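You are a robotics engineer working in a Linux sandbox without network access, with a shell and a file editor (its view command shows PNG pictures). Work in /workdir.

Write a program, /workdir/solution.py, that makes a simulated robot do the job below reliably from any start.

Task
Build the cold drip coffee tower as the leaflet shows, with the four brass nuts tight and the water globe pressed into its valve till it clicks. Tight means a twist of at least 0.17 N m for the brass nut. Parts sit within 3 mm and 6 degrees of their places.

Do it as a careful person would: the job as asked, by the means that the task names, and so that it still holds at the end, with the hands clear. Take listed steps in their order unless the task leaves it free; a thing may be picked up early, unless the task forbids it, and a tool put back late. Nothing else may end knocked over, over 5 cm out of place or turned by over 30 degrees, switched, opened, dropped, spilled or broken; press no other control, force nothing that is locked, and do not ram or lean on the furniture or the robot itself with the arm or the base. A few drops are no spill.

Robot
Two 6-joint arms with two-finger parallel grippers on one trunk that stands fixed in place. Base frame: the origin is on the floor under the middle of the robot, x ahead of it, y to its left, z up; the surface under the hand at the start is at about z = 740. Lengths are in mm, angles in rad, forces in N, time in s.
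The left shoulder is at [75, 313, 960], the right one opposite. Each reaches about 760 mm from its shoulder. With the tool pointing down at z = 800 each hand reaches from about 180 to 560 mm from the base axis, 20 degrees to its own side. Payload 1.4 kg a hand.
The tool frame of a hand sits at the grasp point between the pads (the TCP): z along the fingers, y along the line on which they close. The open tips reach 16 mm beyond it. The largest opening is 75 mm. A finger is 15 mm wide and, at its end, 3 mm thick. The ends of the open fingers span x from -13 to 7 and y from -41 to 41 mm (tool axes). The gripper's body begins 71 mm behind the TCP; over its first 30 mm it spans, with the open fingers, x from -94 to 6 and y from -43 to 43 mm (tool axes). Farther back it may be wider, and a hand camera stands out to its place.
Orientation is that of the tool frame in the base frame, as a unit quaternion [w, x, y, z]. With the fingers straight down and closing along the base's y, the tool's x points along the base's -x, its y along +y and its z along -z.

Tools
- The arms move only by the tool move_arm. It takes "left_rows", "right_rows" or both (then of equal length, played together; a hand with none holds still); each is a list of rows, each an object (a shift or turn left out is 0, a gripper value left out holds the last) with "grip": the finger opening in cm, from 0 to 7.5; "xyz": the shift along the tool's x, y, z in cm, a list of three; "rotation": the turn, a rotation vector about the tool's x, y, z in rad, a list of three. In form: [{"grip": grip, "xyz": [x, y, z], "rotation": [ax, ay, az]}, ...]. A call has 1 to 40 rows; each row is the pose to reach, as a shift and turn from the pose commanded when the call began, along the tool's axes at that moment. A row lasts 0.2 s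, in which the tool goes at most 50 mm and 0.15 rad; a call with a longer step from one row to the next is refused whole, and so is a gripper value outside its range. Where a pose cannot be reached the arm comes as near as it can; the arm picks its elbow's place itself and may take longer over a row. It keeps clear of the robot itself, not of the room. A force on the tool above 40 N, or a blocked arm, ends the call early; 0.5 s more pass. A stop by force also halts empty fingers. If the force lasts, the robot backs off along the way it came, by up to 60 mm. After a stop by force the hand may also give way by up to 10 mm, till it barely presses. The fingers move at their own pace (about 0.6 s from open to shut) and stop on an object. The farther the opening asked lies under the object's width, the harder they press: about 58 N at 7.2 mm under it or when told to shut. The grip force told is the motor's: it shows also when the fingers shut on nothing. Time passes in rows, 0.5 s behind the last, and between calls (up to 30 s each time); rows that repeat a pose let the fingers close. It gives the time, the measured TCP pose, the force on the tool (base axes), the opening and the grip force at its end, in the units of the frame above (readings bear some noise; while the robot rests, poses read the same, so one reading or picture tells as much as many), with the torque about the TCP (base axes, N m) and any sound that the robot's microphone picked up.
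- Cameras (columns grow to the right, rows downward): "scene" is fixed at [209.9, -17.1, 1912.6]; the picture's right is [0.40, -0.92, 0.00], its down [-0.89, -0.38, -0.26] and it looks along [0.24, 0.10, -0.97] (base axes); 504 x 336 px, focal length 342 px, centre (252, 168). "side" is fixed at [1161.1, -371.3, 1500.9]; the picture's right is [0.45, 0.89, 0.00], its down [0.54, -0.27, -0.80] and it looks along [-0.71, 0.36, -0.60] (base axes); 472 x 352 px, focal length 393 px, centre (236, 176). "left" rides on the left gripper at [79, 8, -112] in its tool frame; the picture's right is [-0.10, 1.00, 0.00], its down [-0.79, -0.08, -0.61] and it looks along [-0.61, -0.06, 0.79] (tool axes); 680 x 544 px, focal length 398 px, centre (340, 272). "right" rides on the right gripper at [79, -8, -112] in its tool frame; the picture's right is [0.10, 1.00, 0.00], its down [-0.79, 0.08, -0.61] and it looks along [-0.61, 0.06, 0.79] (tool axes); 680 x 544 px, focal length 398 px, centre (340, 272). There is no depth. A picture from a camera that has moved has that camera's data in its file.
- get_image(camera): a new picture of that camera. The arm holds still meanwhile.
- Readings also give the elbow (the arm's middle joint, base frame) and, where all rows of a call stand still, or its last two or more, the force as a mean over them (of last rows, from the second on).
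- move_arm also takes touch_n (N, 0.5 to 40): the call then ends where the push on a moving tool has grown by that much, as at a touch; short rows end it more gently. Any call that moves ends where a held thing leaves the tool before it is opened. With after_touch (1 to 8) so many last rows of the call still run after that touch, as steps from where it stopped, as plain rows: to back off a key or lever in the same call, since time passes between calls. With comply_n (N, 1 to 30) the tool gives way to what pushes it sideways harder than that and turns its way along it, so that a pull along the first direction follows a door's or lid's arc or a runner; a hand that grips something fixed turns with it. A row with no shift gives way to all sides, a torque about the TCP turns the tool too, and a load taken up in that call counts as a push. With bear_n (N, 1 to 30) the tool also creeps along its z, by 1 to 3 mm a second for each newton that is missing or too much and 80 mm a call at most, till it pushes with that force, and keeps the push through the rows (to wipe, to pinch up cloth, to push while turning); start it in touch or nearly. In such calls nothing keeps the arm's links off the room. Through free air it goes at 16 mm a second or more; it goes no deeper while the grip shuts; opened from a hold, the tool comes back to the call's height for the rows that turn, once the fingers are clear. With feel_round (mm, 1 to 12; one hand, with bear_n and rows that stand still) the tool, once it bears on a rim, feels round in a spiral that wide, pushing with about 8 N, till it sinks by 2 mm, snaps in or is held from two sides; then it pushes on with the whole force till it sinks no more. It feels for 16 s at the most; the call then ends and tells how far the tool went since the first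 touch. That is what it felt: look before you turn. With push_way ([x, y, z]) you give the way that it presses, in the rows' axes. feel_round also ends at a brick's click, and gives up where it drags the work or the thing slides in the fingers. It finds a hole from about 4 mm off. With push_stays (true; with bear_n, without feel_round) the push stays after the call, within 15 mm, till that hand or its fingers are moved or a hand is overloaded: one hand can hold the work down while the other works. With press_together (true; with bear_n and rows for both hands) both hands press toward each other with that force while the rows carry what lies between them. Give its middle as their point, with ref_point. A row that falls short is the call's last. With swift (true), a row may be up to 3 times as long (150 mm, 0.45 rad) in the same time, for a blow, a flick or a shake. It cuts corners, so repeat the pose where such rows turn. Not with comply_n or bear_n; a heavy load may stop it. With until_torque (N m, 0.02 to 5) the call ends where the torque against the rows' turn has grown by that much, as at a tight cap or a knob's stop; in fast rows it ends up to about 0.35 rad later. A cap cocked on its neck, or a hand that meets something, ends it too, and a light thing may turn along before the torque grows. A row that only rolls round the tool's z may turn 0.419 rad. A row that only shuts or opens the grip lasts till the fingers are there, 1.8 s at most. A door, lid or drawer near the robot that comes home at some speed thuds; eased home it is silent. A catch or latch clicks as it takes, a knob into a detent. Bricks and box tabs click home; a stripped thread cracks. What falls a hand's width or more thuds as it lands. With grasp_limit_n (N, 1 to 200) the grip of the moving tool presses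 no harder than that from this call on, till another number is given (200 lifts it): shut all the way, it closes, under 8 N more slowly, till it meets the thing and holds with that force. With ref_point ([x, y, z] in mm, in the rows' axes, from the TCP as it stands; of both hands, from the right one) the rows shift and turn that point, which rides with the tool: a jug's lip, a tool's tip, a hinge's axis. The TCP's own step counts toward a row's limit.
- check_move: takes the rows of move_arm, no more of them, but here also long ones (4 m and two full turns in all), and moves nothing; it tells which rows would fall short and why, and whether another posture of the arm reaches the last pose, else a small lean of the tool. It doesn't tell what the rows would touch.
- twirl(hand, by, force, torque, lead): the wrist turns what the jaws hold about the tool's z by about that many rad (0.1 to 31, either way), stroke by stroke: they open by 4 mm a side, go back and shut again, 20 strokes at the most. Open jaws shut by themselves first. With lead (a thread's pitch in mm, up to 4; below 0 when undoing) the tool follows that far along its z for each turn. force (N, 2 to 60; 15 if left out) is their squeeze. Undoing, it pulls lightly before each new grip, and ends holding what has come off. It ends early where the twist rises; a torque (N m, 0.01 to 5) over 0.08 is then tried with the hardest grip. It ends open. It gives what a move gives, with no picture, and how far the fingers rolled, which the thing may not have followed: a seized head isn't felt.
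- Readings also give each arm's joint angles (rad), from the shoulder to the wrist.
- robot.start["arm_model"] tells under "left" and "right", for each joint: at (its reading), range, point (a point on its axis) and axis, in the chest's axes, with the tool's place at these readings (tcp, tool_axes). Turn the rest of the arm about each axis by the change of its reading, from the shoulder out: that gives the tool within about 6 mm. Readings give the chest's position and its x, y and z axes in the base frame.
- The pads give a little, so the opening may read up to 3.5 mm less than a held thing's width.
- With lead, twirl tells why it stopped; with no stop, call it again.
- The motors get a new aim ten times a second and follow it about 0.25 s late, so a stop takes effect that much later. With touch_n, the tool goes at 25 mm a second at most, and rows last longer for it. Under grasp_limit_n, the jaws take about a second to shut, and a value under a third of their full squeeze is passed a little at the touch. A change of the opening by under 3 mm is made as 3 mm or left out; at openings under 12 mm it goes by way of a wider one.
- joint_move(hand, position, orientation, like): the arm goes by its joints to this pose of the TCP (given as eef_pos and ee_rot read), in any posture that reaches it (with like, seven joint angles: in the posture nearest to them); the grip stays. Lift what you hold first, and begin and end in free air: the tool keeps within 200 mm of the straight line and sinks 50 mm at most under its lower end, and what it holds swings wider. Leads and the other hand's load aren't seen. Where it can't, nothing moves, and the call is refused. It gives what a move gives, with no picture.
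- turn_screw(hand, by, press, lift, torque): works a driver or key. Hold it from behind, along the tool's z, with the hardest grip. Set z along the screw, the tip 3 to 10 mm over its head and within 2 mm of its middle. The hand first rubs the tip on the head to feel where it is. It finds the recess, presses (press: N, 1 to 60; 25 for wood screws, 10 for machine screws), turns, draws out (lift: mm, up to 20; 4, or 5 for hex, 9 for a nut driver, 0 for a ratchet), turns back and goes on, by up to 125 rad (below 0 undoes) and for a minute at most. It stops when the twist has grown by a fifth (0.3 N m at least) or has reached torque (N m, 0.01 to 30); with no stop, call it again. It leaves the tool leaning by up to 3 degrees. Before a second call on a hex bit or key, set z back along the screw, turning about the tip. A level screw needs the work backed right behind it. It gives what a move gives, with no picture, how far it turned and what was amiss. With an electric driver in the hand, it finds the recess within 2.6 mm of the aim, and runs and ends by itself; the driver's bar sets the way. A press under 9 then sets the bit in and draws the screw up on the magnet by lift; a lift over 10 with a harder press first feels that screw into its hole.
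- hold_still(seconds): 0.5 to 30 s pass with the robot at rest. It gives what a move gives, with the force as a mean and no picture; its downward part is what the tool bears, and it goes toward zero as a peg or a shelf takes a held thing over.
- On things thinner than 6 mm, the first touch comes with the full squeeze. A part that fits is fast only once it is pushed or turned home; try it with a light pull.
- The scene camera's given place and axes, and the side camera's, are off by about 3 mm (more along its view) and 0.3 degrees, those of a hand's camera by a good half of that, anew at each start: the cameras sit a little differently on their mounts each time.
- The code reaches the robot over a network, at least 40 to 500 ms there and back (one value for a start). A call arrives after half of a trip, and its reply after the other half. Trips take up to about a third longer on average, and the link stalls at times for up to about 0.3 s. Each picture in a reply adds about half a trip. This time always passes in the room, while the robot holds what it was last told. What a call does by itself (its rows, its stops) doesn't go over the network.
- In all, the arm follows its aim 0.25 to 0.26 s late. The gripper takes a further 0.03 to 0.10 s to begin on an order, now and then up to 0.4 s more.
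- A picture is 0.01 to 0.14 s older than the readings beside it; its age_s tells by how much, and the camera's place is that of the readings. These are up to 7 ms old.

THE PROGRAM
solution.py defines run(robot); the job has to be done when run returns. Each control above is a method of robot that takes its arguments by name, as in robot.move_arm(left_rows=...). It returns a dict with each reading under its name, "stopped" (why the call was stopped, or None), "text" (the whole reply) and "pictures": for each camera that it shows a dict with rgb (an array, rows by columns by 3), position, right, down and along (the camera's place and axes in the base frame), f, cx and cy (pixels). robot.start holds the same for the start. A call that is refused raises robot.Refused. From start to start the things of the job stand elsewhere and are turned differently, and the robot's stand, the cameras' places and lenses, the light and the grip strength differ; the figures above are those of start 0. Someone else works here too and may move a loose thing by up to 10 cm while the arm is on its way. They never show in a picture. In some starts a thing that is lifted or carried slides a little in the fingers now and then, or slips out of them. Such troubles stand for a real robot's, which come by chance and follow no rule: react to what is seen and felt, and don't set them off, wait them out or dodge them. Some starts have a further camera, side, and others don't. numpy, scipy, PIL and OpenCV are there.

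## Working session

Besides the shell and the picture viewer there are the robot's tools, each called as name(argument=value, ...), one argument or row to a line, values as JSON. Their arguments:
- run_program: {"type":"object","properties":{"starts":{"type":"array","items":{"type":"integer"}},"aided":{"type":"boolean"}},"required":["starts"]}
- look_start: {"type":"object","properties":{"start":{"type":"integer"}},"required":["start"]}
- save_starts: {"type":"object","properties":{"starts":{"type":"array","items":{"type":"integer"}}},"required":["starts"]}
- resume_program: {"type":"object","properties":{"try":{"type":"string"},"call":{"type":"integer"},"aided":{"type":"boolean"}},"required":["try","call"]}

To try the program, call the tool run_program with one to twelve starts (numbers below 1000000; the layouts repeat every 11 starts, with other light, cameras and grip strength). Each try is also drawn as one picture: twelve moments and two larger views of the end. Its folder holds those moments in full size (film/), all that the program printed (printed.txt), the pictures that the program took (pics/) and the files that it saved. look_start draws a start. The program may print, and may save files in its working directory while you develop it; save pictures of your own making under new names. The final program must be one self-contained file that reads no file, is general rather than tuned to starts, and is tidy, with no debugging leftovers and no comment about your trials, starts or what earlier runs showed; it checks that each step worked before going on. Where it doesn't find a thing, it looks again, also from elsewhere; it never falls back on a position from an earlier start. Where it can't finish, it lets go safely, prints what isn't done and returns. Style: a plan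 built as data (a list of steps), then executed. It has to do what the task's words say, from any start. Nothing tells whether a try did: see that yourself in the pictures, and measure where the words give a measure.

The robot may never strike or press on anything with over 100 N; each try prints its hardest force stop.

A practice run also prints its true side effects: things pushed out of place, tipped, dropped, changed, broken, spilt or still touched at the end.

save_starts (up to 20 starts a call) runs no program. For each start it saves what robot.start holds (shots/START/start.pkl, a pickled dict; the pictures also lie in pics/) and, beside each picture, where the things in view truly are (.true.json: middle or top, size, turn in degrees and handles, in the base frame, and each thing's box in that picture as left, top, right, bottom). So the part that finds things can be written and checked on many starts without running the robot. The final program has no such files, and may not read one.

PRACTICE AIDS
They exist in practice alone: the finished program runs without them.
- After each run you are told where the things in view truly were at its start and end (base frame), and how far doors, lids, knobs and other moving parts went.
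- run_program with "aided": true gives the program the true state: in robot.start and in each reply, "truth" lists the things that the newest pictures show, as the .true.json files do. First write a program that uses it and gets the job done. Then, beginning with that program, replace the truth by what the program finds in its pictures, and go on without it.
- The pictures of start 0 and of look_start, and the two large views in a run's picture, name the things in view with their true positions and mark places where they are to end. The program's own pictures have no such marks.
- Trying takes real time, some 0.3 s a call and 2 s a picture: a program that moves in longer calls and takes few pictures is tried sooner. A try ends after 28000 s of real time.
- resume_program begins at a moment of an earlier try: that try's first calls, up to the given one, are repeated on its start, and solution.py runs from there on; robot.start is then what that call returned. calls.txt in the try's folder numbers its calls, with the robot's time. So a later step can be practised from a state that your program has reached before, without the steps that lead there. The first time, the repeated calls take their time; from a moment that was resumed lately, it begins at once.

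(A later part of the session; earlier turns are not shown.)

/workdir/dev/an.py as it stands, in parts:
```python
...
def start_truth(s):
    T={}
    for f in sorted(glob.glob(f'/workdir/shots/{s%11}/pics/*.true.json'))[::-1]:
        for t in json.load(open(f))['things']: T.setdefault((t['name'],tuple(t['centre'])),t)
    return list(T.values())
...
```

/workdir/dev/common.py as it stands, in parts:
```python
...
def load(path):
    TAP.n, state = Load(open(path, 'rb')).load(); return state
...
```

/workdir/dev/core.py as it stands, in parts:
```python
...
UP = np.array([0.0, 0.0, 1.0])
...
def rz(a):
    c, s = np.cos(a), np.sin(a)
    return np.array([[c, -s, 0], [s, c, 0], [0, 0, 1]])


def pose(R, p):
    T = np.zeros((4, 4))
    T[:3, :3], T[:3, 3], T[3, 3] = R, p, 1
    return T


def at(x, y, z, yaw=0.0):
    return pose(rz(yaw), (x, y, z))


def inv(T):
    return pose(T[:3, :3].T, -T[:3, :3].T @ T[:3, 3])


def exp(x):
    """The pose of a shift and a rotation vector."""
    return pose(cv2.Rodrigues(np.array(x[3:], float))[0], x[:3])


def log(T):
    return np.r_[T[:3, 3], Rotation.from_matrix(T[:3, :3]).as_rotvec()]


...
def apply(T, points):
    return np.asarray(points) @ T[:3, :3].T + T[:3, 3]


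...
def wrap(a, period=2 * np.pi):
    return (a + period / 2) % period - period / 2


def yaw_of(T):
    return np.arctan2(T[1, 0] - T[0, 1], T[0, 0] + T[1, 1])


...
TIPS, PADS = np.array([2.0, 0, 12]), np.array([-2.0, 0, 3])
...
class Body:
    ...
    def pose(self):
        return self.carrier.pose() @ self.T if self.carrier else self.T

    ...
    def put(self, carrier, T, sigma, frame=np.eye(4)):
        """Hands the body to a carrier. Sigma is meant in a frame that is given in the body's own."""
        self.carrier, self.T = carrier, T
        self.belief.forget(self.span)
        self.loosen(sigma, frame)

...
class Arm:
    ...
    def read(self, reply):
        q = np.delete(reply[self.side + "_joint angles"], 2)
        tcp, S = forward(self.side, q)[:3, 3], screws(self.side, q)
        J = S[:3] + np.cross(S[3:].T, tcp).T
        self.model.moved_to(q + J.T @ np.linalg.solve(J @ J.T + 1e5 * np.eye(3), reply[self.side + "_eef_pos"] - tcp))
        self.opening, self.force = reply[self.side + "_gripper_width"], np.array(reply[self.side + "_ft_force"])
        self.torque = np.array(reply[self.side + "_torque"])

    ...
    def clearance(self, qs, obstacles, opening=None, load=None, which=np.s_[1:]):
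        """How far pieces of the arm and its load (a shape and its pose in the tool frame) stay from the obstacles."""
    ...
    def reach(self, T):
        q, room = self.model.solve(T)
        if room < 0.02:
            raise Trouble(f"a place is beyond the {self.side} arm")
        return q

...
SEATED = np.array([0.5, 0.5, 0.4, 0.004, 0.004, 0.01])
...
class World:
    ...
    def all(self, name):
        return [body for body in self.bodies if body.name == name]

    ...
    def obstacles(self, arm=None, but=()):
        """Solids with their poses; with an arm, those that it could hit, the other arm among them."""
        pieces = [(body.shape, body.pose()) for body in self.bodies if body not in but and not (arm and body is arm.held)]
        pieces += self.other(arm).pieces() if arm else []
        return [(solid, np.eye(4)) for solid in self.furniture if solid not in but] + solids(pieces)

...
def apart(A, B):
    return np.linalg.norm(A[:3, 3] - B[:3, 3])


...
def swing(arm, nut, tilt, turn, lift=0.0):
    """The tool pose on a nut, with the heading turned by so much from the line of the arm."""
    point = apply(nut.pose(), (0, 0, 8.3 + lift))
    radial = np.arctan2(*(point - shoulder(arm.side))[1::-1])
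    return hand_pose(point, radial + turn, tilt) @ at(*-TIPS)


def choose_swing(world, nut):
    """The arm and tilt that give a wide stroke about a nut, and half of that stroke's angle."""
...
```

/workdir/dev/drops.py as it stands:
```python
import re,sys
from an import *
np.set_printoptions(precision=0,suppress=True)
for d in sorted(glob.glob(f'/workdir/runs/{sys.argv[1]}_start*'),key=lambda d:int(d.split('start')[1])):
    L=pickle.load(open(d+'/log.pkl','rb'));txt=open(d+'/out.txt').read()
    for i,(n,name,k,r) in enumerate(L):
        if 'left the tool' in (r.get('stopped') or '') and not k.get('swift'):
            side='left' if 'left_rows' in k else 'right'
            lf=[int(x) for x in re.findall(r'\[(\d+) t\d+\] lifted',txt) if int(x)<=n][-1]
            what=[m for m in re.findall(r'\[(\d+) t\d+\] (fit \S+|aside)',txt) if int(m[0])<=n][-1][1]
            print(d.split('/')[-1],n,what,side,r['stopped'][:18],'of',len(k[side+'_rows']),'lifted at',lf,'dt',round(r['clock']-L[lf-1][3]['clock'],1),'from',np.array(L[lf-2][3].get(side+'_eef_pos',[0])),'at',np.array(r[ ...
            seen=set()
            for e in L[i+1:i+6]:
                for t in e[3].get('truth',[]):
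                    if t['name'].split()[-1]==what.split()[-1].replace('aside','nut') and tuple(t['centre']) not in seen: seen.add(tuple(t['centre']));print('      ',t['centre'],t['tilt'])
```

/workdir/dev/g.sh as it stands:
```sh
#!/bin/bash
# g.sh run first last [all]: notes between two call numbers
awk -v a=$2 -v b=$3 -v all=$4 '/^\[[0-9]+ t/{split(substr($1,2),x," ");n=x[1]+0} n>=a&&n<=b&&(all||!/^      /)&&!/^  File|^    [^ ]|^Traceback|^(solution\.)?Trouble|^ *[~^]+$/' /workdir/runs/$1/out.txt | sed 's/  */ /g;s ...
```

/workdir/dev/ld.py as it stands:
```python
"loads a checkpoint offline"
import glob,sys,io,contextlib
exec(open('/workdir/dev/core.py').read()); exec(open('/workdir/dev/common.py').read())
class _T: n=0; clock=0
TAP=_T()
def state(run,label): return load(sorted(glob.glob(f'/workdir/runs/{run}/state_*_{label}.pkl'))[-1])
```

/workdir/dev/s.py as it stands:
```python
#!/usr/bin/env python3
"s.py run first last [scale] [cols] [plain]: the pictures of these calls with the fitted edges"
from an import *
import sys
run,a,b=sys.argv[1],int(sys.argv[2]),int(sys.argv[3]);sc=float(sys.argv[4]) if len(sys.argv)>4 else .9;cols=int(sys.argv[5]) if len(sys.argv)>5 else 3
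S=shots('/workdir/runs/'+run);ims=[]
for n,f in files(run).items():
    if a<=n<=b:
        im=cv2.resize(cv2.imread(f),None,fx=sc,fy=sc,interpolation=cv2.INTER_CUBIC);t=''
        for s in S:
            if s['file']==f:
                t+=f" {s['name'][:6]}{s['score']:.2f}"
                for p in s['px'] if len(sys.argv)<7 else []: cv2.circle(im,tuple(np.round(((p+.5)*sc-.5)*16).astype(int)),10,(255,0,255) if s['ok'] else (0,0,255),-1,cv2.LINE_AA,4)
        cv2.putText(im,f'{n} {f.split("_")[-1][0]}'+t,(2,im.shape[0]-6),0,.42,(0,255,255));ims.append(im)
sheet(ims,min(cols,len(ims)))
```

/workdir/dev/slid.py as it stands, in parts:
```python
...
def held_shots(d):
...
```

```bash
cd /workdir/dev && ls ../runs/023_start{6,9,11,5}/ | grep -E "mishap|start" | tr '\n' ' '; cat > lag2.py <<'E'
exec(open('ld.py').read())
for run,lab in [('023_start6','498'),('023_start9','594'),('023_start9','607'),('023_start9','620'),('023_start9','632'),('023_start9','657'),('023_start9','669')]:
    w,_=load(glob.glob(f'/workdir/runs/{run}/state_{lab}_mishap.pkl')[0])
    nut=[n for n in w.all('nut') if n.carrier][0]
    arm=min(w.arms.values(),key=lambda a:apart(a.pose(),nut.pose()))
    T=arm.pose(); e=apply(T,TIPS)-apply(nut.pose(),(0,0,8.3)); h=np.arctan2(T[1,2],T[0,2])
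    print(run,lab,arm.side,'err fwd,lat,up',rz(-h)@e,'nut z',nut.T[2,3],'tilt',np.degrees(np.arccos(-T[2,2])),'roll',np.degrees(T[2,1]),arm.q)
E
python3 lag2.py; cd ..; dev/g.sh 023_start9 565 625 | head -40; python3 dev/s.py 023_start9 573 598 0.62 4 plain
```

```text
../runs/023_start11/: state_465_mishap.pkl state_476_mishap.pkl state_517_mishap.pkl state_547_mishap.pkl state_563_mishap.pkl state_580_mishap.pkl ../runs/023_start5/: state_235_mishap.pkl state_558_mishap.pkl state_627_mishap.pkl state_62_mishap.pkl state_648_mishap.pkl state_670_mishap.pkl state_683_mishap.pkl state_697_mishap.pkl state_711_mishap.pkl ../runs/023_start6/: state_440_mishap.pkl state_498_mishap.pkl state_508_mishap.pkl state_546_mishap.pkl state_576_mishap.pkl state_599_mishap.pkl state_636_mishap.pkl ../runs/023_start9/: state_511_mishap.pkl state_594_mishap.pkl state_607_mishap.pkl state_620_mishap.pkl state_632_mishap.pkl state_657_mishap.pkl state_669_mishap.pkl 023_start6 498 left err fwd,lat,up [  7.04 -10.19  12.21] nut z 127.29399680398396 tilt 59.742851735012486 roll -0.9606253912543213 [ 0.45  0.43  1.28  0.53  0.78 -0.58]
023_start9 594 right err fwd,lat,up [11.18  0.94  7.11] nut z 122.0 tilt 53.54961326311976 roll -0.10363255147013695 [0.56 0.3  1.48 0.49 1.77 0.16]
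023_start9 607 right err fwd,lat,up [11.41  0.66  7.1 ] nut z 122.0 tilt 53.268644514401615 roll -0.22504700743837566 [0.57 0.31 1.47 0.5  1.78 0.16]
023_start9 620 right err fwd,lat,up [ 8.79 -0.31  7.94] nut z 122.0 tilt 53.18455902499948 roll 0.7524268074802357 [0.62 0.36 1.38 0.62 2.02 0.4 ]
023_start9 632 right err fwd,lat,up [ 9.2  -0.09  8.08] nut z 122.0 tilt 53.0752733590387 roll 0.8801862695451501 [0.62 0.36 1.38 0.62 2.02 0.4 ]
023_start9 657 right err fwd,lat,up [10.32  0.49  9.39] nut z 122.0 tilt 53.70220795109115 roll 1.0610217321963094 [0.64 0.4  1.31 0.68 2.11 0.5 ]
023_start9 669 right err fwd,lat,up [8.36 0.3  7.89] nut z 122.0 tilt 52.73457920486584 roll 1.1658321675319203 [0.64 0.4  1.31 0.7  2.1  0.5 ]
[565 t1324] gap [-0.1 1.68 3.62] [0.57 0.04 0.1] [5.5 3.1 3.9]
[566 t1327] gap [0.02 1.05 -0.04] [-0.05 0.11 -0.01] [1.3 0.6 0.4]
[567 t1328] gap [-0.55 1.19 0.39] [0.06 0.09 0.05] [1.2 0.5 -0.3]
[571 t1332] placed nut [0.06 -0.4 0.86] [-0.33 -0.18 0.02]
[571 t1332] swing right 51.0 0.95
[573 t1337] thread [0.07 0.05 129.38] [-3.46 -0.41 26.54]
[581 t1383] thread [0.16 0.26 127.18] [-1.81 0.18 2.29]
[587 t1424] thread [0.14 0.22 125.05] [0.23 -0.5 2.99]
[593 t1466] thread [0.1 0.11 122.91] [-0.12 -0.78 2.2]
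[594 t1476] STOP right stopped in row 33 (right hand): the held thing left the tool; the commanded pose is now the measured one 18.7 [1. 0.5 0.3] None
nut 1: the hand was stopped at a nut
<run_path>.Trouble: the hand was stopped at a nut
[598 t1476] MISHAP
[602 t1492] swing right 51.0 0.95
[604 t1500] thread [0.03 0.04 123.34] [-1.76 -0.94 25.68]
[607 t1513] STOP right stopped in row 33 (right hand): the held thing left the tool; the commanded pose is now the measured one 18.7 [3.8 2.9 2.9] None
nut 1: the hand was stopped at a nut
<run_path>.Trouble: the hand was stopped at a nut
[611 t1513] MISHAP
[614 t1523] swing right 51.0 0.95
[616 t1530] thread [0.03 0.05 123.25] [0.17 0.13 25.27]
[620 t1550] STOP right stopped in row 16 (right hand): the held thing left the tool; the commanded pose is now the measured one 21.2 [1.2 -0.2 0.6] None
nut 1: the hand was stopped at a nut
<run_path>.Trouble: the hand was stopped at a nut
[624 t1550] MISHAP
```

View /workdir/v/a.png

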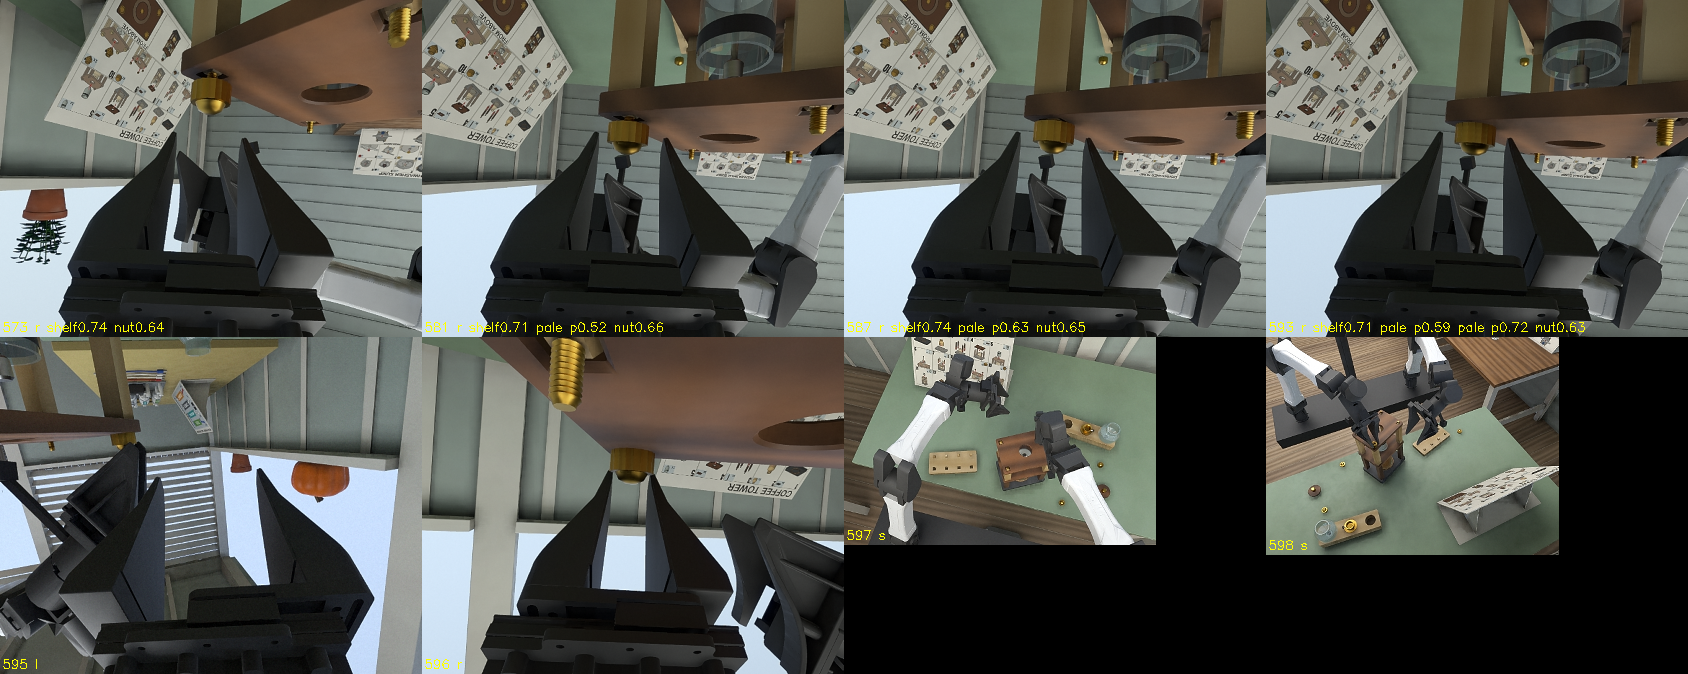

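```bash
cd /workdir/dev && cat > sw.py <<'E'
exec(open('ld.py').read())
for s in (0,5,6,8,9,10,11):
    w,done=state(f'023_start{s}','upper_shelf')
    nut=w.all('nut')[0]; nut.put(done['pale pillar 1'],at(0,0,122),SEATED)
    arm,tilt,half=choose_swing(w,nut); ob=w.obstacles(but=[nut])
    print(s,arm.side,round(np.degrees(tilt)),round(half,2),arm.clearance([arm.reach(swing(arm,nut,tilt,t)) for t in np.linspace(-half,half,9)],ob,which=np.s_[1:4]).round(), done['base'].pose()[:2,3], np.degrees(yaw_of(done['base'].pose())).round())
E
python3 sw.py; python3 drops.py 023 | cut -c1-220; ls ../runs/023_start10 | grep -v state
```

```text
0 right 51 0.95 [ 3. 13. 22. 35. 37. 38. 42. 42. 42.] [412.58   3.65] -57.0
5 left 58 1.0 [45. 39. 12. -5. -5. -6. -4.  9. 28.] [443.08  32.33] -48.0
6 left 58 1.0 [44. 44. 22. -6. -6. -6. -6. -3. 20.] [424.75   6.58] -45.0
8 right 58 0.95 [ 8. 23. 30. 31. 34. 34. 34. 34. 45.] [456.32  14.66] -78.0
9 right 51 0.95 [12. 12. 28. 35. 37. 39. 42. 42. 42.] [410.59  -3.08] -62.0
10 right 51 0.95 [13. 13. 29. 36. 36. 40. 42. 42. 42.] [419.58   8.5 ] -64.0
11 right 51 0.85 [ 4. 12. 12. 26. 35. 38. 38. 41. 42.] [427.02   5.9 ] -44.0
023_start2 538 fit nut left stopped in row 21  of 22 lifted at 503 dt 87.7 from [545. 171. 772.] at [ 325. -105.  796.] thud, thud, thud, thud
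       [363.0, 434.0, 748.0] 0
       [360.0, -238.0, 748.0] 0
023_start5 62 aside right stopped in row 17  of 17 lifted at 61 dt 3.9 from [401. -59. 758.] at [ 439. -331.  776.] None
023_start7 53 aside right stopped in row 14  of 25 lifted at 52 dt 3.8 from [344.  12. 766.] at [ 367. -124.  821.] None
023_start7 613 fit shelf left stopped in row 13  of 31 lifted at 597 dt 42.8 from [567. 184. 752.] at [ 409.  378. 1096.] thud
       [385.0, 480.0, 756.0] 10
       [437.0, 4.0, 889.0] 0
023_start8 599 fit shelf left stopped in row 4 ( of 28 lifted at 597 dt 12.0 from [632. 182. 762.] at [622. 180. 893.] None
       [631.0, 225.0, 746.0] 0
       [467.0, 16.0, 889.0] 0
023_start10 579 fit shelf left stopped in row 9 ( of 26 lifted at 577 dt 10.3 from [587. 351. 757.] at [570. 197. 967.] None
       [425.0, 8.0, 889.0] 0
       [601.0, 252.0, 746.0] 0
calls.txt
film
film.png
log.pkl
out.txt
pics
printed.txt
shots.pkl
solution.py
```

```bash
cd /workdir/dev && cat slid.py; python3 slid.py 023 | cut -c1-200 | head -70
```

```text
"held parts: truth against the belief, at every look"
import re,sys
from an import *
np.set_printoptions(precision=1,suppress=True)
TN={'dark pillar':('dark pillar',66),'pale pillar':('pale pillar',66),'shelf':('tower shelf',6),'cup':('glass grounds cup',16),'filter':('white filter disc',38),'nut':('brass nut',7.7),'valve':('brass drip valve',-3),'globe':('glass water globe',33),'lid':('globe lid',16),'carafe':('amber carafe',45),'base':('stone tower base',14)}
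def held_shots(d):
    S=shots(d);L={e[0]:e for e in pickle.load(open(d+'/log.pkl','rb'))};spans=[];name=None
    for l in open(d+'/out.txt'):
        m=re.match(r'\[(\d+) t\d+\] (\w+) (.*)',l)
        if not m: continue
        n,k,rest=int(m[1]),m[2],m[3]
        if k=='fit': name,side,tilt=re.match(r'(.*) (left|right) \S+ (\S+)',rest).groups()
        if k=='aside': name,side,tilt='nut',rest.split()[0],rest.split()[-1]
        if k=='lifted': spans.append([n,1e9,name,side,tilt])
        if k in('gap','MISHAP') and spans: spans[-1][1]=min(spans[-1][1],n)
    for a,b,name,side,tilt in spans:
        ss={}
        for s in S:
            if a<s['n']<=b and s['name']==name and s is [u for u in S if u['n']==s['n']][-1]: ss[s['n']]=s
        out=[]
        for n,s in ss.items():
            first=[u for u in S if u['n']==n and u['name']==name and np.linalg.norm(u['exp'][:3,3]-s['exp'][:3,3])<1][0]
            tr=L[n][3].get('truth',[]);W=s['C']@s['X'];c=apply(W,(0,0,TN[name][1]))
            ts=[t for t in tr if t['name']==TN[name][0]]
            t=min(ts,key=lambda t:np.linalg.norm(t['centre']-c),default=None)
            if t is not None and np.linalg.norm(t['centre']-c)<60: out.append((s,t,t['centre']-c,t['centre']-apply(s['C']@first['exp'],(0,0,TN[name][1]))))
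        yield a,name,side,tilt,out
if __name__=='__main__':
  for d in sorted(glob.glob(f'/workdir/runs/{sys.argv[1]}_start*'),key=lambda d:int(d.split('start')[1])):
    H=list(held_shots(d));off=np.median([o[2] for h in H for o in h[4]],0);print(d.split('/')[-1],len(H),'offset',off)
    for a,name,side,tilt,out in H:
        if any(np.linalg.norm(o[3]-off)>4.5 or o[1]['tilt']>3 for o in out): print('  ',a,name,side[0],tilt,'prior err',out[0][3]-off,'|',*[f"{o[0]['cam'][0]}{o[0]['n']} {o[0]['score']:.2f} {o[2]-off} t{o[1]['tilt']}" for o in out[:1]+out[-1:]])
023_start0 23 offset [ 4.8  7.7 -0.9]
   452 pale pillar l 30.0 prior err [-0.5 -0.1 -9.9] | l454 0.53 [-0.1 -0.7 -8.9] t0 l460 0.53 [-0.4 -0.3 -8.9] t0
   506 shelf l 37.0 prior err [-1.   0.8  0.4] | l508 0.74 [-0.5  1.2  0.1] t0 l544 0.79 [ 0.1 -0.5 -0.7] t0
   694 nut l 37.0 prior err [-1.5  0.9  0.4] | r699 0.65 [-0.4  0.1  0.5] t2 l705 0.58 [-0.8  0.5  0.7] t4
023_start1 8 offset [ 5.   1.6 -1.2]
   244 dark pillar l 23.0 prior err [  0.2   0.6 -13.6] | l246 0.64 [  0.    0.9 -13.3] t0 l253 0.62 [ -0.    0.5 -12.3] t1
023_start2 18 offset [-5.8  1.7 -1.2]
   503 shelf l 37.0 prior err [-1.2  0.7 -4.1] | l505 0.69 [-0.5 -0.2  0.6] t3 l526 0.18 [-0.9 -1.2 13.9] t8
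023_start3 17 offset [ 1.   1.3 -1.2]
   502 shelf l 37.0 prior err [ 0.8 -0.9  0.2] | l504 0.79 [-0.1  1.   0.3] t4 l504 0.79 [-0.1  1.   0.3] t4
023_start4 13 offset [ 1.1 -1.9 -1. ]
   363 pale pillar l 30.0 prior err [  0.5  -0.5 -18. ] | l365 0.56 [  1.5  -1.4 -19.1] t0 l373 0.47 [  0.8  -0.4 -18.7] t1
023_start5 17 offset [-2.8  5.9 -1.1]
023_start6 19 offset [-3.3  0.1 -1.3]
023_start7 17 offset [ 7.  -0.6 -0.8]
   268 dark pillar r 51.0 prior err [-2.7 -0.1 -9.6] | r270 0.65 [-2.7 -0.3 -8.4] t3 r278 0.70 [-0.6  0.7  0.4] t0
   597 shelf l 37.0 prior err [ 0.8 -0.1 -8. ] | l599 0.44 [ 1.6  0.7 -0.9] t7 r773 0.65 [ 0.2  0.  -0.1] t0
023_start8 20 offset [ 9.9  2.1 -1.1]
   597 shelf l 37.0 prior err [-1.4 -2.1  1.1] | l609 0.72 [-0.2  1.4  1.5] t0 r648 0.00 [ 0.3 -0.5  0.5] t0
   619 shelf l 44.0 prior err [ 0.6 -0.8 -5.7] | l621 0.43 [1.7 3.5 1.1] t7 l641 0.69 [-0.8  0.  -0.6] t1
023_start9 18 offset [ 8.4 -4.4 -1. ]
023_start10 24 offset [ 4.9 -0.5 -0.9]
   227 dark pillar r 58.0 prior err [-1.5  1.2  5.2] | r229 0.73 [-1.4  0.9  5.1] t1 r237 0.71 [-0.3  1.7  3.9] t0
   301 dark pillar l 30.0 prior err [0.3 3.3 7. ] | l304 0.68 [0.7 2.4 6.2] t1 l312 0.63 [0.7 1.1 4.6] t1
023_start11 17 offset [ 8.6  2.2 -1.3]
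```

```bash
cd /workdir/dev && cat > shf.py <<'E'
from slid import *
np.set_printoptions(precision=0,suppress=True,linewidth=200)
def P(r,s): return pose(Rotation.from_quat(np.roll(r[s+'_ee_rot'],-1)).as_matrix(), r[s+'_eef_pos'])
for st in range(12):
    d=f'/workdir/runs/023_start{st}';L=pickle.load(open(d+'/log.pkl','rb'))
    for a,name,side,tilt,out in held_shots(d):
        if name!='shelf': continue
        T0=P(L[a-1][3],side);Ts=[T0];prev=T0;ws=[L[a-1][3][side+'_gripper_width']]
        for n,nm,k,r in L[a:]:
            if nm=='get_image': break
            if side+'_rows' in k:
                rows=k[side+'_rows']
                if r['stopped']: rows=rows[:int(r['stopped'].split('row ')[1].split()[0])]
                Ts+=[prev@exp(np.r_[np.array(x['xyz'])*10,x['rotation']]) for x in rows];prev=P(r,side);ws.append(r[side+'_gripper_width'])
        up=T0[:3,:3].T@UP
        lean=np.degrees([np.arccos(np.clip((T[:3,:3]@up)[2],-1,1)) for T in Ts]);p=np.array([T[:3,3] for T in Ts])
        acc=np.linalg.norm(np.diff(p,2,axis=0),axis=1)/.04; v=np.linalg.norm(np.diff(p,axis=0),axis=1)/.2
        w=np.array([log(inv(A)@B)[3:] for A,B in zip(Ts,Ts[1:])])/.2
        print(st,a,side[0],tilt,'from',p[0],'to',p[-1],'rows',len(p),'xmax',p[:,0].max().round(),'lean',lean.max().round(),'v',v.max().round(),'acc',acc.max().round(),'w %.2f'%np.linalg.norm(w,axis=1).max(),ws,'<<<' if ws[-1]<ws[0]-.7 else '')
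print([t for t in start_truth(8) if 'leaf' in t['name'] or 'stand' in t['name'] or 'shelf' in t['name']])
E
python3 shf.py
```

```text
0 302 l 37.0 from [628. 185. 792.] to [380. -12. 940.] rows 18 xmax 628.0 lean 9.0 v 203.0 acc 553.0 w 0.62 [40.9, 40.9] 
0 506 l 37.0 from [575. 344. 794.] to [ 391.  -14. 1060.] rows 26 xmax 589.0 lean 6.0 v 220.0 acc 610.0 w 0.43 [40.7, 40.7] 
2 330 l 37.0 from [566. 432. 809.] to [460.  21. 950.] rows 25 xmax 571.0 lean 10.0 v 210.0 acc 500.0 w 0.53 [39.3, 38.7] 
2 503 l 37.0 from [544. 172. 808.] to [ 402.  -29. 1066.] rows 32 xmax 575.0 lean 7.0 v 196.0 acc 540.0 w 0.65 [40.4, 38.6] <<<
3 314 l 37.0 from [624. 332. 799.] to [383. -31. 951.] rows 26 xmax 633.0 lean 11.0 v 220.0 acc 592.0 w 0.51 [40.5, 40.5] 
3 502 l 37.0 from [602. 183. 798.] to [ 393.  -31. 1062.] rows 26 xmax 602.0 lean 14.0 v 211.0 acc 577.0 w 0.36 [40.6, 40.6] 
4 260 l 30.0 from [547. 203. 794.] to [450.  24. 937.] rows 20 xmax 548.0 lean 3.0 v 170.0 acc 380.0 w 0.53 [40.6, 40.6] 
5 354 l 37.0 from [594. 456. 795.] to [459.  61. 930.] rows 24 xmax 594.0 lean 11.0 v 209.0 acc 644.0 w 0.48 [40.9, 40.9] 
5 553 l 37.0 from [560. 221. 796.] to [ 409.    9. 1060.] rows 27 xmax 571.0 lean 9.0 v 172.0 acc 429.0 w 0.50 [40.9, 40.8] 
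6 249 l 23.0 from [521. 409. 806.] to [443.  16. 947.] rows 21 xmax 549.0 lean 8.0 v 210.0 acc 498.0 w 0.32 [40.8, 40.8] 
6 436 l 37.0 from [551. 242. 810.] to [ 444.   21. 1075.] rows 39 xmax 578.0 lean 8.0 v 189.0 acc 783.0 w 0.61 [40.8, 40.8] 
7 411 l 37.0 from [561. 420. 790.] to [471.  23. 928.] rows 21 xmax 585.0 lean 7.0 v 213.0 acc 478.0 w 0.48 [40.8, 40.8] 
7 597 l 37.0 from [566. 185. 788.] to [ 408.   -6. 1050.] rows 30 xmax 566.0 lean 14.0 v 185.0 acc 508.0 w 0.44 [40.8, 39.2] <<<
8 388 l 44.0 from [682. 363. 794.] to [423.   1. 950.] rows 29 xmax 690.0 lean 8.0 v 199.0 acc 647.0 w 0.56 [41.2, 40.9] 
8 597 l 37.0 from [628. 183. 794.] to [615. 180. 883.] rows 5 xmax 628.0 lean 1.0 v 189.0 acc 538.0 w 0.06 [40.9, 0.0] <<<
8 619 l 44.0 from [618. 185. 795.] to [ 430.    7. 1053.] rows 27 xmax 633.0 lean 8.0 v 191.0 acc 610.0 w 0.67 [40.9, 39.4] <<<
9 323 l 30.0 from [568. 367. 791.] to [387. -28. 938.] rows 25 xmax 575.0 lean 11.0 v 214.0 acc 521.0 w 0.49 [40.7, 40.7] 
9 507 l 37.0 from [579. 182. 791.] to [ 391.  -22. 1053.] rows 27 xmax 579.0 lean 12.0 v 203.0 acc 467.0 w 0.45 [40.7, 40.7] 
10 393 l 37.0 from [619. 245. 791.] to [454.  23. 927.] rows 20 xmax 619.0 lean 8.0 v 192.0 acc 684.0 w 0.59 [41.0, 41.0] 
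10 577 l 37.0 from [583. 350. 790.] to [564. 188. 966.] rows 10 xmax 592.0 lean 2.0 v 196.0 acc 349.0 w 0.37 [41.0, 0.0] <<<
10 599 l 30.0 from [566. 227. 790.] to [ 395.  -12. 1056.] rows 24 xmax 566.0 lean 10.0 v 176.0 acc 518.0 w 0.20 [40.8, 40.8] 
11 225 l 37.0 from [631. 263. 794.] to [456.  34. 926.] rows 24 xmax 631.0 lean 10.0 v 174.0 acc 609.0 w 0.51 [40.5, 40.5] 
11 408 l 37.0 from [577. 345. 794.] to [ 414.  -24. 1060.] rows 26 xmax 595.0 lean 6.0 v 219.0 acc 687.0 w 0.33 [40.7, 40.7] 
[{'name': 'tower shelf', 'centre': [637.0, 224.0, 746.0], 'size': [170.0, 120.0, 12.0], 'yaw': -2.0, 'tilt': 0, 'foot_top_z': [740.0, 752.0], 'box': [256, 201, 320, 267]}, {'name': 'tower shelf', 'centre': [689.0, 403.0, 746.0], 'size': [170.0, 120.0, 12.0], 'yaw': -1.0, 'tilt': 0, 'foot_top_z': [740.0, 752.0], 'box': [327, 234, 391, 312]}]
```

```bash
cd /workdir && for s in 0 1 2 3 4 5 6 7 8 9 10 11; do echo "== $s"; grep -h -E "drag|base at|STOP|^base|pinch" runs/023_start$s/out.txt | grep -v "held thing" | sed 's/  */ /g;s/\[ /[/g;s/ \]/]/g;s/; the commanded.*one//;s/stopped in row//' | awk '{if($3=="STOP"){n++; if(n>1)next} else n=0; print}' | cut -c1-130 | head -9; done
```

```text
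== 0
base: the nut is not where it should be
[72 t152] drag right 0.45 37.0 [-81.3 -50.55 34.3] [419.59 7.31] -44.54
[81 t172] pinch 11.0 [0.22 -0.49 0.22]
[100 t193] base at [429.68 1.38 740.02] -45.23
[117 t218] drag left 0.23 44.0 [63.73 -56.3 33.48] [411.97 0.] -60.14
[126 t241] pinch 11.0 [-0.23 0.7 0.78]
[135 t251] base at [413.6 4.69 740.02] -57.17
== 1
[63 t160] drag right 0.54 37.0 [-81.3 -50.55 34.3] [419.89 8.79] -43.5
[73 t185] pinch 10.9 [-0.28 0.48 0.37]
[92 t213] base at [429.65 5.15 739.99] -43.07
[112 t256] drag left 0.23 44.0 [63.73 -56.3 33.48] [410.78 0.05] -59.32
[120 t278] pinch 10.9 [-0.67 1.12 1.4]
[129 t291] base at [412.8 5.56 739.98] -56.63
== 2
[98 t232] drag left 1.1 44.0 [63.73 -56.3 33.48] [522.45 -0.58] -100.37
[108 t260] pinch 10.9 [-0.2 0.44 -1.85]
[123 t279] base at [521.65 10.54 739.98] -97.3
[123 t279] drag right 0.84 44.0 [-81.3 -51.27 33.48] [418.04 15.1] -48.95
[134 t314] pinch 10.9 [0.3 0.51 0.78]
[149 t335] STOP right None 10.9 [12.2 -1. 1.4] None
[166 t350] base at [441.87 5.75 740.04] -50.61
== 3
[101 t219] drag right 2.26 44.0 [-63.73 -56.3 33.48] [420.44 12.01] -41.25
[109 t234] pinch 10.9 [0.07 1.13 -0.5]
[136 t267] base at [424.42 -4.04 740.03] -48.84
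== 4
[80 t198] drag left 0.89 30.0 [-74.69 -56.3 35.19] [419.15 5.32] -45.94
[89 t222] pinch 10.9 [-0.58 1.19 1.]
[112 t254] base at [426.84 2.14 739.95] -47.93
== 5
base: the nut slipped from the fingers
[72 t141] drag left 0.51 30.0 [81.3 -49.69 35.19] [465.42 3.66] -94.14
[81 t162] pinch 10.9 [2.43 0.87 4.4]
[86 t167] base at [507.71 72.09 739.94] -105.74
[86 t167] drag left 0.55 30.0 [81.3 -49.69 35.19] [460.07 -4.08] -92.57
[96 t185] pinch 10.9 [0.71 0.42 3.17]
[101 t190] base at [504.47 69.51 739.96] -102.63
[101 t190] drag left 1.41 30.0 [-81.3 -49.69 35.19] [428.95 29.43] -43.95
[111 t209] pinch 10.9 [1.69 -0.8 5.29]
== 6
[81 t211] drag right 0.47 37.0 [-81.3 -50.55 34.3] [419.8 8.35] -43.81
[89 t232] pinch 10.8 [0.76 -0.66 0.82]
[108 t261] base at [423.91 5.62 739.92] -44.71
== 7
base: the nut slipped from the fingers
base: the nut is not where it should be
base: the nut is not where it should be
[128 t305] drag left 0.86 37.0 [64.45 -56.3 34.3] [464.8 4.14] -91.88
[139 t337] pinch 10.8 [-0.04 1.75 0.8]
[150 t352] base at [460.35 8.7 739.87] -90.27
[150 t352] drag right 0.65 30.0 [-81.3 -49.69 35.19] [410.34 10.95] -62.55
[161 t387] pinch 10.8 [0.78 0.16 3.8]
[166 t394] base at [457.36 3.86 740.02] -85.54
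== 8
[101 t257] drag right 0.39 51.0 [-81.3 -51.89 32.73] [485.4 40.64] -40.96
[110 t279] pinch 10.8 [-2.01 -0.03 1.95]
[119 t292] STOP right  6 (right hand): the arm was blocked
[124 t298] base at [617.22 13.36 740.04] -50.16
[124 t298] drag right 0.26 51.0 [-81.3 -51.89 32.73] [490.68 33.6] -42.26
[132 t314] pinch 10.8 [-2.42 0.74 1.53]
[139 t324] STOP right  6 (right hand): the arm was blocked
[154 t348] base at [495.4 31.43 739.98] -42.28
[154 t348] drag left 0.43 44.0 [63.73 -56.3 33.48] [450.81 8.88] -77.67
== 9
[96 t230] drag left 0.42 51.0 [81.3 -51.89 32.73] [491.92 -19.87] -110.04
[105 t256] pinch 10.8 [-1.03 0.81 1.15]
[122 t280] base at [494.37 -13.31 740.] -109.26
[122 t280] drag left 0.74 30.0 [-81.3 -49.69 35.19] [410.55 -2.68] -62.26
[130 t298] pinch 10.8 [-1.82 0.69 0.29]
[145 t321] STOP left None 10.8 [9.5 -3. 2.3] None
[160 t337] base at [433.53 -11.28 739.97] -63.24
[160 t337] drag right 0.29 30.0 [-81.3 -49.69 35.19] [411.3 -1.33] -61.19
[171 t370] pinch 10.8 [-0.51 0.07 -0.11]
== 10
[83 t194] drag left 1.51 30.0 [-74.69 -56.3 35.19] [420.87 1.37] -38.92
[93 t221] pinch 10.9 [0.37 1.3 2.8]
[118 t256] STOP left  4 (left hand): the arm was blocked
[123 t261] base at [435.79 -5.49 739.95] -44.38
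[123 t261] drag left 0.32 51.0 [63.11 -56.3 32.73] [413.45 13.91] -61.16
[133 t282] STOP left  1 (left hand): the force on the tool passed its limit at 40 N (the readings are from after the stop)
[133 t282] pinch 10.9 [-1.27 -0.82 2.85]
[144 t296] STOP left  2 (left hand): the arm was blocked
[149 t302] base at [419.48 8.66 739.9] -64.26
== 11
[60 t140] drag right 0.45 37.0 [-81.3 -50.55 34.3] [419.93 9.03] -43.33
[68 t159] pinch 10.9 [0.63 -0.2 -0.27]
[85 t181] base at [430.07 2.76 740.02] -44.47
```

```bash
cd /workdir && dev/g.sh 023_start10 105 150 | cut -c1-150; dev/g.sh 023_start9 135 160 | cut -c1-150; python3 - <<'E'
import pickle
L=pickle.load(open('/workdir/runs/023_start9/log.pkl','rb')); print(L[144][3]['text'][:700])
E
```

```text
[105 t237] slip 0.74 [-0.91 -0.27 3.33] [516.35 -5.02] -64.35
[106 t240] lag [-4.33 4.28 -3.13] [-0.26 -1.03 -0.18] 7.72 10.9 [9.6 1.6 1.7] [-0.09 -0.14 -0.02]
[107 t240] slip 0.3 [-0.91 -0.17 3.16] [504.99 -6.86] -58.34
[108 t243] lag [-5.75 3.53 -2.67] [-0.08 -1.26 -0.07] 8.29 10.9 [10.8 -0.1 2.2] [0.02 -0.04 -0.01]
[109 t243] slip 0.1 [-0.97 -0.14 3.14] [492.36 -8.69] -53.35
[110 t246] lag [-3.98 3.73 -3.09] [-0.09 -1.16 -0.34] 9.24 10.9 [11.6 0. 1.2] [-0.13 -0.16 -0.02]
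[111 t246] slip 0.02 [-1.03 -0.07 3.28] [477.97 -10.23] -49.49
[112 t249] lag [-3.94 3.09 -2.91] [-0.14 -0.96 -0.06] 9.9 10.9 [12. 0.2 2.2] [-0.15 -0.24 -0.01]
[113 t249] slip 0.0 [-0.97 -0.26 3.26] [460.78 -10.75] -46.74
[114 t251] lag [-5. 2.26 -3.23] [-0.27 -0.77 -0.14] 10.63 10.9 [13.2 -1.2 1.7] [-0.06 -0.2 0.]
[115 t251] slip 0.07 [-1.07 -0.16 3.4] [447.28 -10.57] -45.12
[116 t254] lag [-3.23 1.7 -2.93] [-0.14 -0.57 -0.05] 11.62 10.9 [13.1 -0.7 3.3] [-0.12 -0.27 -0.02]
[117 t254] slip 0.0 [-1.01 -0.2 3.38] [434.18 -10.15] -44.57
[118 t256] STOP left stopped in row 4 (left hand): the arm was blocked; the commanded pose is now the measured one 10.9 [0.8 0.6 1.1] None
[118 t256] lag [-17.3 2.85 -5.32] [-1.27 -1.75 -0.06] 12.29 10.9 [0.8 0.6 1.1] [-0.17 -0.15 0.04]
[119 t256] slip 0.0 [-1.9 -0.13 5.33] [439.54 -9.69] -44.14
[123 t261] base at [435.79 -5.49 739.95] -44.38
[123 t261] drag left 0.32 51.0 [63.11 -56.3 32.73] [413.45 13.91] -61.16
[133 t282] STOP left stopped in row 1 (left hand): the force on the tool passed its limit at 40 N (the readings are from after the stop); the commande
[133 t282] pinch 10.9 [-1.27 -0.82 2.85]
[134 t284] lag [0.19 5.28 -1.53] [0.67 -1.21 -0.4] 5.0 10.9 [6.7 -7.6 0.2] [0.07 -0.16 0.18]
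[135 t284] slip 0.32 [-2.57 1.67 2.52] [429.32 -4.17] -50.77
[136 t287] lag [-3.2 3.67 -2.11] [-0.17 -1.32 -0.55] 5.38 11.1 [4.9 -7.1 -0.7] [0. -0.32 0.31]
[137 t287] slip 0.73 [-2.79 2.39 2.47] [427.02 -0.42] -54.86
[138 t289] lag [-1.02 3.4 -1.82] [-0.06 -1.09 -0.16] 6.31 10.9 [5.2 -6.6 1.6] [0.05 -0.26 0.29]
[139 t289] slip -0.06 [-2.67 2.47 2.51] [423.45 2.95] -59.59
[140 t292] lag [-1.39 3.09 -1.93] [0.08 -0.94 -0.36] 6.85 11.1 [5.1 -7.4 1.1] [-0.02 -0.28 0.29]
[141 t292] slip -0.1 [-2.45 2.7 2.59] [421.11 6.81] -63.54
[142 t294] lag [-1.83 3.09 -2.3] [-0.31 -0.97 -0.38] 7.48 10.9 [1.7 -7.1 2.3] [-0.08 -0.38 0.36]
[143 t294] slip 0.09 [-2.59 2.77 2.42] [421.62 7.55] -63.5
[144 t296] STOP left stopped in row 2 (left hand): the arm was blocked; the commanded pose is now the measured one 11.1 [-0.5 -0.3 1.3] None
[144 t296] lag [-2.95 5.18 -5.46] [-0.3 -1.77 -0.54] 8.2 11.1 [-0.5 -0.3 1.3] [-0.12 -0.17 0.18]
[145 t296] slip 0.0 [-2.78 3.24 5.46] [423.15 4.91] -63.55
[149 t302] base at [419.48 8.66 739.9] -64.26
[149 t302] fit carafe right 0.31 23.0
carafe: the carafe is not where it should be
<run_path>.Trouble: the carafe is not where it should be
[135 t306] lag [-3.84 0.57 -1.82] [0.39 -0.79 0.83] 5.48 10.8 [8.7 1.4 2.6] [-0.04 -0.18 -0.2]
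[136 t306] slip 0.12 [-1.88 0.41 2.2] [472.61 -17.61] -89.11
[137 t310] lag [-4.49 1.8 -2.24] [0.73 -0.7 0.51] 6.21 10.8 [9.6 -0.3 1.6] [-0.07 -0.2 -0.16]
[138 t310] slip 0.5 [-1.62 0.45 2.19] [465.21 -17.72] -82.36
[139 t312] lag [-2.41 2.66 -1.96] [0.42 -0.38 -0.08] 7.03 10.8 [9.1 -0.1 1.8] [-0.1 -0.2 -0.07]
[140 t312] slip 0.32 [-1.55 0.28 2.19] [456.38 -16.67] -75.98
[141 t315] lag [-3.2 2.89 -2.21] [0.62 -0.53 -0.53] 7.45 10.8 [9.3 -2.3 0.4] [0.01 -0.15 0.02]
[142 t315] slip 0.38 [-1.57 0.37 2.24] [448.01 -15.02] -70.58
[143 t318] lag [-4.19 4.54 -2.26] [1.33 -0.39 -0.88] 8.05 10.8 [10.2 -2.8 1.8] [-0.07 -0.15 0.01]
[144 t318] slip 0.7 [-1.71 0.57 2.31] [437.19 -13.27] -65.11
[145 t321] STOP left None 10.8 [9.5 -3. 2.3] None
[145 t321] lag [-11.5 4.22 -1.93] [1.19 0.03 0.63] 8.91 10.8 [9.5 -3. 2.3] [-0.18 -0.06 -0.06]
[146 t321] slip 0.18 [-1.14 0.49 2.19] [432.66 -11.91] -63.36
[147 t323] STOP left None 10.8 [10.1 -1.6 2.6] None
[147 t323] lag [-14.23 4.67 -2.19] [1.65 -0.03 0.84] 11.34 10.8 [10.1 -1.6 2.6] [-0.08 -0.05 -0.03]
[148 t323] slip 0.02 [-1.26 0.48 2.24] [432.78 -11.96] -63.34
[149 t325] STOP left None 10.8 [10.3 -2.6 3.3] None
[149 t325] lag [-14.11 4.66 -2.21] [1.65 -0.02 0.84] 14.0 10.8 [10.3 -2.6 3.3] [-0.09 -0.02 0.01]
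[150 t325] slip 0.05 [-1.31 0.55 2.26] [432.78 -11.98] -63.3
[151 t327] STOP left None 10.8 [10.8 -2.8 3.] None
[151 t327] lag [-14.11 4.65 -2.23] [1.65 -0.02 0.8] 14.0 10.8 [10.8 -2.8 3.] [-0.11 -0.02 -0.03]
[152 t327] slip -0.04 [-1.37 0.49 2.27] [432.84 -11.94] -63.3
[153 t329] STOP left None 10.8 [10.1 -2.6 2.9] None
[153 t329] lag [-14.08 4.68 -2.26] [1.65 -0.02 0.81] 14.0 10.8 [10.1 -2.6 2.9] [-0.08 -0.02 -0.02]
[154 t329] slip -0.03 [-1.4 0.42 2.28] [432.83 -11.92] -63.32
[155 t331] STOP left None 10.8 [11.5 -2.9 2.7] None
[155 t331] lag [-14. 4.71 -2.25] [1.64 -0.01 0.81] 14.0 10.8 [11.5 -2.9 2.7] [-0.11 -0.05 -0.05]
[156 t331] slip 0.01 [-1.34 0.42 2.27] [432.7 -11.92] -63.32
[160 t337] base at [433.53 -11.28 739.97] -63.24
[160 t337] drag right 0.29 30.0 [-81.3 -49.69 35.19] [411.3 -1.33] -61.19
clock: 321.0
left_eef_pos: [358.3, 37.8, 773.5]
left_ee_rot: [0.244, -0.203, 0.946, 0.068]
left_ft_force: [9.5, -3.0, 2.3]
left_torque: [-0.18, -0.06, -0.06]
left_gripper_width: 10.8
left_grip_force: 59.1
left_joint angles: [0.829, 0.646, 0.0, 1.841, 0.513, 2.065, 1.215]
left_elbow: [181.1, 168.0, 1170.9]
left hand out of reach, approached as far as the arm can: row 3 (row 3: the arm would meet the robot's body; short by 4.0 mm and 0.0 rad)
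right_eef_pos: [529.7, -324.6, 775.3]
right_ee_rot: [0.245, -0.008, 0.97, 0.007]
right_ft_force: [0.0, 1.3, -1.6]
right_torque: [0.0, -0.03, 0.0]
right_gripper_width: 37.4
right_grip_force: 0.1
right_joint angles: [-0.061, 0.717, 0.0, 1.735, 0.197, 1.525,
```

```bash
cd /workdir && dev/g.sh 023_start10 149 235 all | grep -v -E "gap|pick miss|closed|lifted" | cut -c1-110 | awk '{printf "%s;", $0} /^\[/{print ""}' | cut -c1-420 | head -40; grep -h -E "^[a-z0-9 ]+: " runs/023_start10/out.txt | sort | uniq -c
```

```text
[149 t302] base at [419.48 8.66 739.9] -64.26;
[149 t302] fit carafe right 0.31 23.0;
 right base ok 0.67 s3 n515 d[-2.2 1.3 -0.3]; right shelf ok 0.71 s2 n236 d[0.3 0.5 1.]; right shelf ok 0.62 s1 n163 d[-0.2 0.4 -0.]; right pillar rack NO 0.12 s3 n141 d[-0.7 0.4 0.3]; right glass rack ok 0.77 s1 n122 d[0.6 -0.1 0.5]; right carafe NO 0.25 s19 n139 d[-2.2 4.5 0.1];carafe: the carafe is not where it should be;<run_path>.Trouble: the carafe is not where it should be;[156 t315] MISHAP;
[159 t322] guess carafe [392.5 -140. 740.];
 right base ok 0.70 s1 n439 d[-1.6 0.3 -0.8]; right pillar rack NO 0.32 s0 n175 d[0.2 0.3 0.3]; right shelf ok 0.80 s0 n155 d[0.2 0. -0.]; right glass rack ok 0.71 s0 n94 d[0.4 0.2 0.1]; right pale pillar NO 0.35 s4 n75 d[-1. 0.2 -0.]; right carafe ok 0.54 s1 n168 d[-0.5 -0.7 0.5];[161 t328] fit carafe right 0.34 16.0;
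 right base ok 0.74 s1 n438 d[-0.3 0.4 -0.4]; right shelf ok 0.74 s1 n158 d[-0.1 0.3 0.4]; right pillar rack NO 0.22 s2 n154 d[0.6 -0.1 -0.]; right shelf ok 0.74 s1 n103 d[-0.2 0.4 -0.1]; right glass rack ok 0.76 s0 n100 d[0.2 -0. 0.2]; right carafe ok 0.62 s3 n159 d[-0.5 -0.2 0.6]; right base ok 0.73 s12 n430 d[1. -0.8 -0.2]; right shelf ok 0.74 s3 n157 d[0.8 -0.1 0.4]; right pillar rack NO 0.14 s1 n153 d[-0.4 0.3 0
 right shelf ok 0.74 s2 n399 d[1.3 -0.8 -0.]; right pillar rack NO 0.40 s2 n212 d[-0.8 0. 0.2]; right pale pillar NO 0.40 s8 n208 d[1.3 0.4 0.8]; right base ok 0.82 s2 n203 d[0.3 -0.7 0.2]; right shelf ok 0.79 s0 n145 d[0.2 0.1 0.2]; right carafe ok 0.61 s0 n148 d[0.4 0.3 0.5]; left base ok 0.77 s0 n395 d[0.2 -0.1 0.]; left glass rack ok 0.76 s0 n248 d[-0.1 -0.2 0.2]; left carafe ok 0.63 s1 n152 d[0.1 0.1 -0.4];[191 
[191 t392] fit dark pillar right 0.51 51.0;
 right shelf ok 0.81 s1 n198 d[-0.7 0. -0.7]; right pale pillar NO 0.33 s8 n158 d[-2. 0.6 0.]; right dark pillar NO 0.13 s2 n115 d[-0.9 -0. 0.2]; right pale pillar NO 0.28 s0 n127 d[-0. -0. -0.1]; right dark pillar NO 0.11 s2 n122 d[0.8 -0.1 -0.1]; right dark pillar NO 0.33 s3 n93 d[-1.3 0.7 0.4];dark pillar 1: the dark pillar is not where it should be;<run_path>.Trouble: the dark pillar is not where it should be;[19
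 scene pillar rack ok 0.50 s4 n241 d[12.2 13.5 0.3];[201 t416] guess dark pillar [355.42 254.31 758.92];
 left base ok 0.76 s2 n486 d[1.3 1.4 -0.2]; left shelf ok 0.78 s2 n256 d[0.9 -0.3 1.4]; left shelf ok 0.83 s1 n231 d[-0.3 -0.1 0.3]; left glass rack ok 0.83 s0 n218 d[0.2 0. 0.]; left pillar rack NO 0.27 s15 n211 d[-4.4 0.1 0.1]; left dark pillar ok 0.49 s20 n191 d[-11. -2.5 -5.2];[203 t422] fit dark pillar right 0.46 51.0;
 right pale pillar NO 0.44 s13 n149 d[-7.8 1.8 -5.6]; right pale pillar NO 0.39 s24 n128 d[-8.9 0.1 -7.7]; right pale pillar NO 0.34 s4 n121 d[3.6 -0.1 2.5]; right dark pillar ok 0.57 s26 n133 d[7.4 -4.1 -1.6]; right pale pillar NO 0.12 s8 n96 d[-1. -2.6 -0.8]; right dark pillar NO 0.27 s7 n106 d[-0.9 -0.3 8.];dark pillar 1: the dark pillar is not where it should be;<run_path>.Trouble: the dark pillar is not where it
 scene pillar rack ok 0.47 s0 n242 d[0.1 3.9 0.1];[213 t447] guess dark pillar [346.07 255.99 754.08];
 left base ok 0.69 s1 n330 d[1.6 0.1 0.7]; left shelf ok 0.83 s3 n313 d[0.2 -0.5 1.2]; left pale pillar NO 0.35 s4 n190 d[-3.4 0.4 0.]; left pillar rack NO 0.27 s1 n134 d[0.2 1.8 0.]; left dark pillar NO 0.41 s1 n74 d[-0.2 1.8 0.1]; left dark pillar ok 0.70 s19 n207 d[-9. -8.6 5.1];[215 t454] fit dark pillar right 0.5 58.0;
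 right pale pillar NO 0.44 s12 n143 d[-8.5 5. -1.4]; right pale pillar NO 0.28 s9 n117 d[-5.8 0.5 -4.]; right pale pillar NO 0.24 s3 n115 d[0.8 1.6 3.]; right pale pillar NO 0.15 s11 n90 d[3.4 -5.3 -2.4]; right dark pillar ok 0.46 s7 n94 d[3.5 2.6 4.1]; right dark pillar ok 0.54 s14 n96 d[-3.9 0.7 -1.3]; right pale pillar NO 0.40 s6 n159 d[-3.8 3.5 -0.]; right pale pillar ok 0.46 s17 n112 d[0.9 -5.7 -5.2]; right pale
      1 carafe: the carafe is not where it should be
      2 dark pillar 1: the dark pillar is not where it should be
      2 dark pillar 3: the dark pillar is not where it should be
      1 dark pillar 4: the dark pillar does not go home
      1 dark pillar 4: the dark pillar is not where it should be
      1 upper shelf: the base is not where it should be
      1 upper shelf: the shelf slipped from the fingers
      1 valve: the valve is not where it should be
```

```bash
cd /workdir/dev && cat > moved.py <<'E'
"loose things that changed place while not in a hand"
from an import *
import sys
np.set_printoptions(precision=0,suppress=True)
for d in sorted(glob.glob(f'/workdir/runs/{sys.argv[1]}_start*'),key=lambda d:int(d.split('start')[1])):
    L=pickle.load(open(d+'/log.pkl','rb'));last={};out=[];st=int(d.split('start')[1])
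    for n,name,k,r in L:
        for t in r.get('truth',[]):
            if any(x in t['name'] for x in sys.argv[2].split(',')) and sum(u['name']==t['name'] for u in r['truth'])==1:
                c=np.array(t['centre']);o=last.get(t['name'])
                if o and (np.linalg.norm(c-o[1])>4 or abs(wrap(t['yaw']-o[2],180))>4): out.append(f"{t['name'][:11]} {o[0]}-{n} {c-o[1]} {wrap(t['yaw']-o[2],180):.0f}")
                last[t['name']]=n,c,t['yaw']
    print(st,'; '.join(out[:6]))
print(set(last),{t['name'] for t in start_truth(0)})
E
python3 moved.py 023 rack,stand,leaflet,block,holder,lid,tray
```

```text
0 globe lid 871-872 [-2.  1. 19.] 0; globe lid 872-873 [-100.  355.  385.] 48; globe lid 876-877 [  1.   3. -13.] 0; globe lid 885-886 [  0.   0. -13.] 0
1 
2 
3 
4 
5 
6 
7 
8 
9 
10 globe lid 1006-1007 [-7. -1. 15.] 0; globe lid 1007-1008 [-70. 246. 388.] 26; globe lid 1011-1012 [ -2.  -1. -14.] 0; globe lid 1013-1014 [2. 5. 2.] 1; globe lid 1014-1015 [4. 1. 2.] -1; globe lid 1019-1020 [-1.  0.  4.] 1
11 
{'globe lid'} {'stone tower base', 'white filter disc', 'brass drip valve', 'pale pillar', 'globe lid', 'dark pillar', 'amber carafe', 'tower shelf', 'glass grounds cup'}
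```

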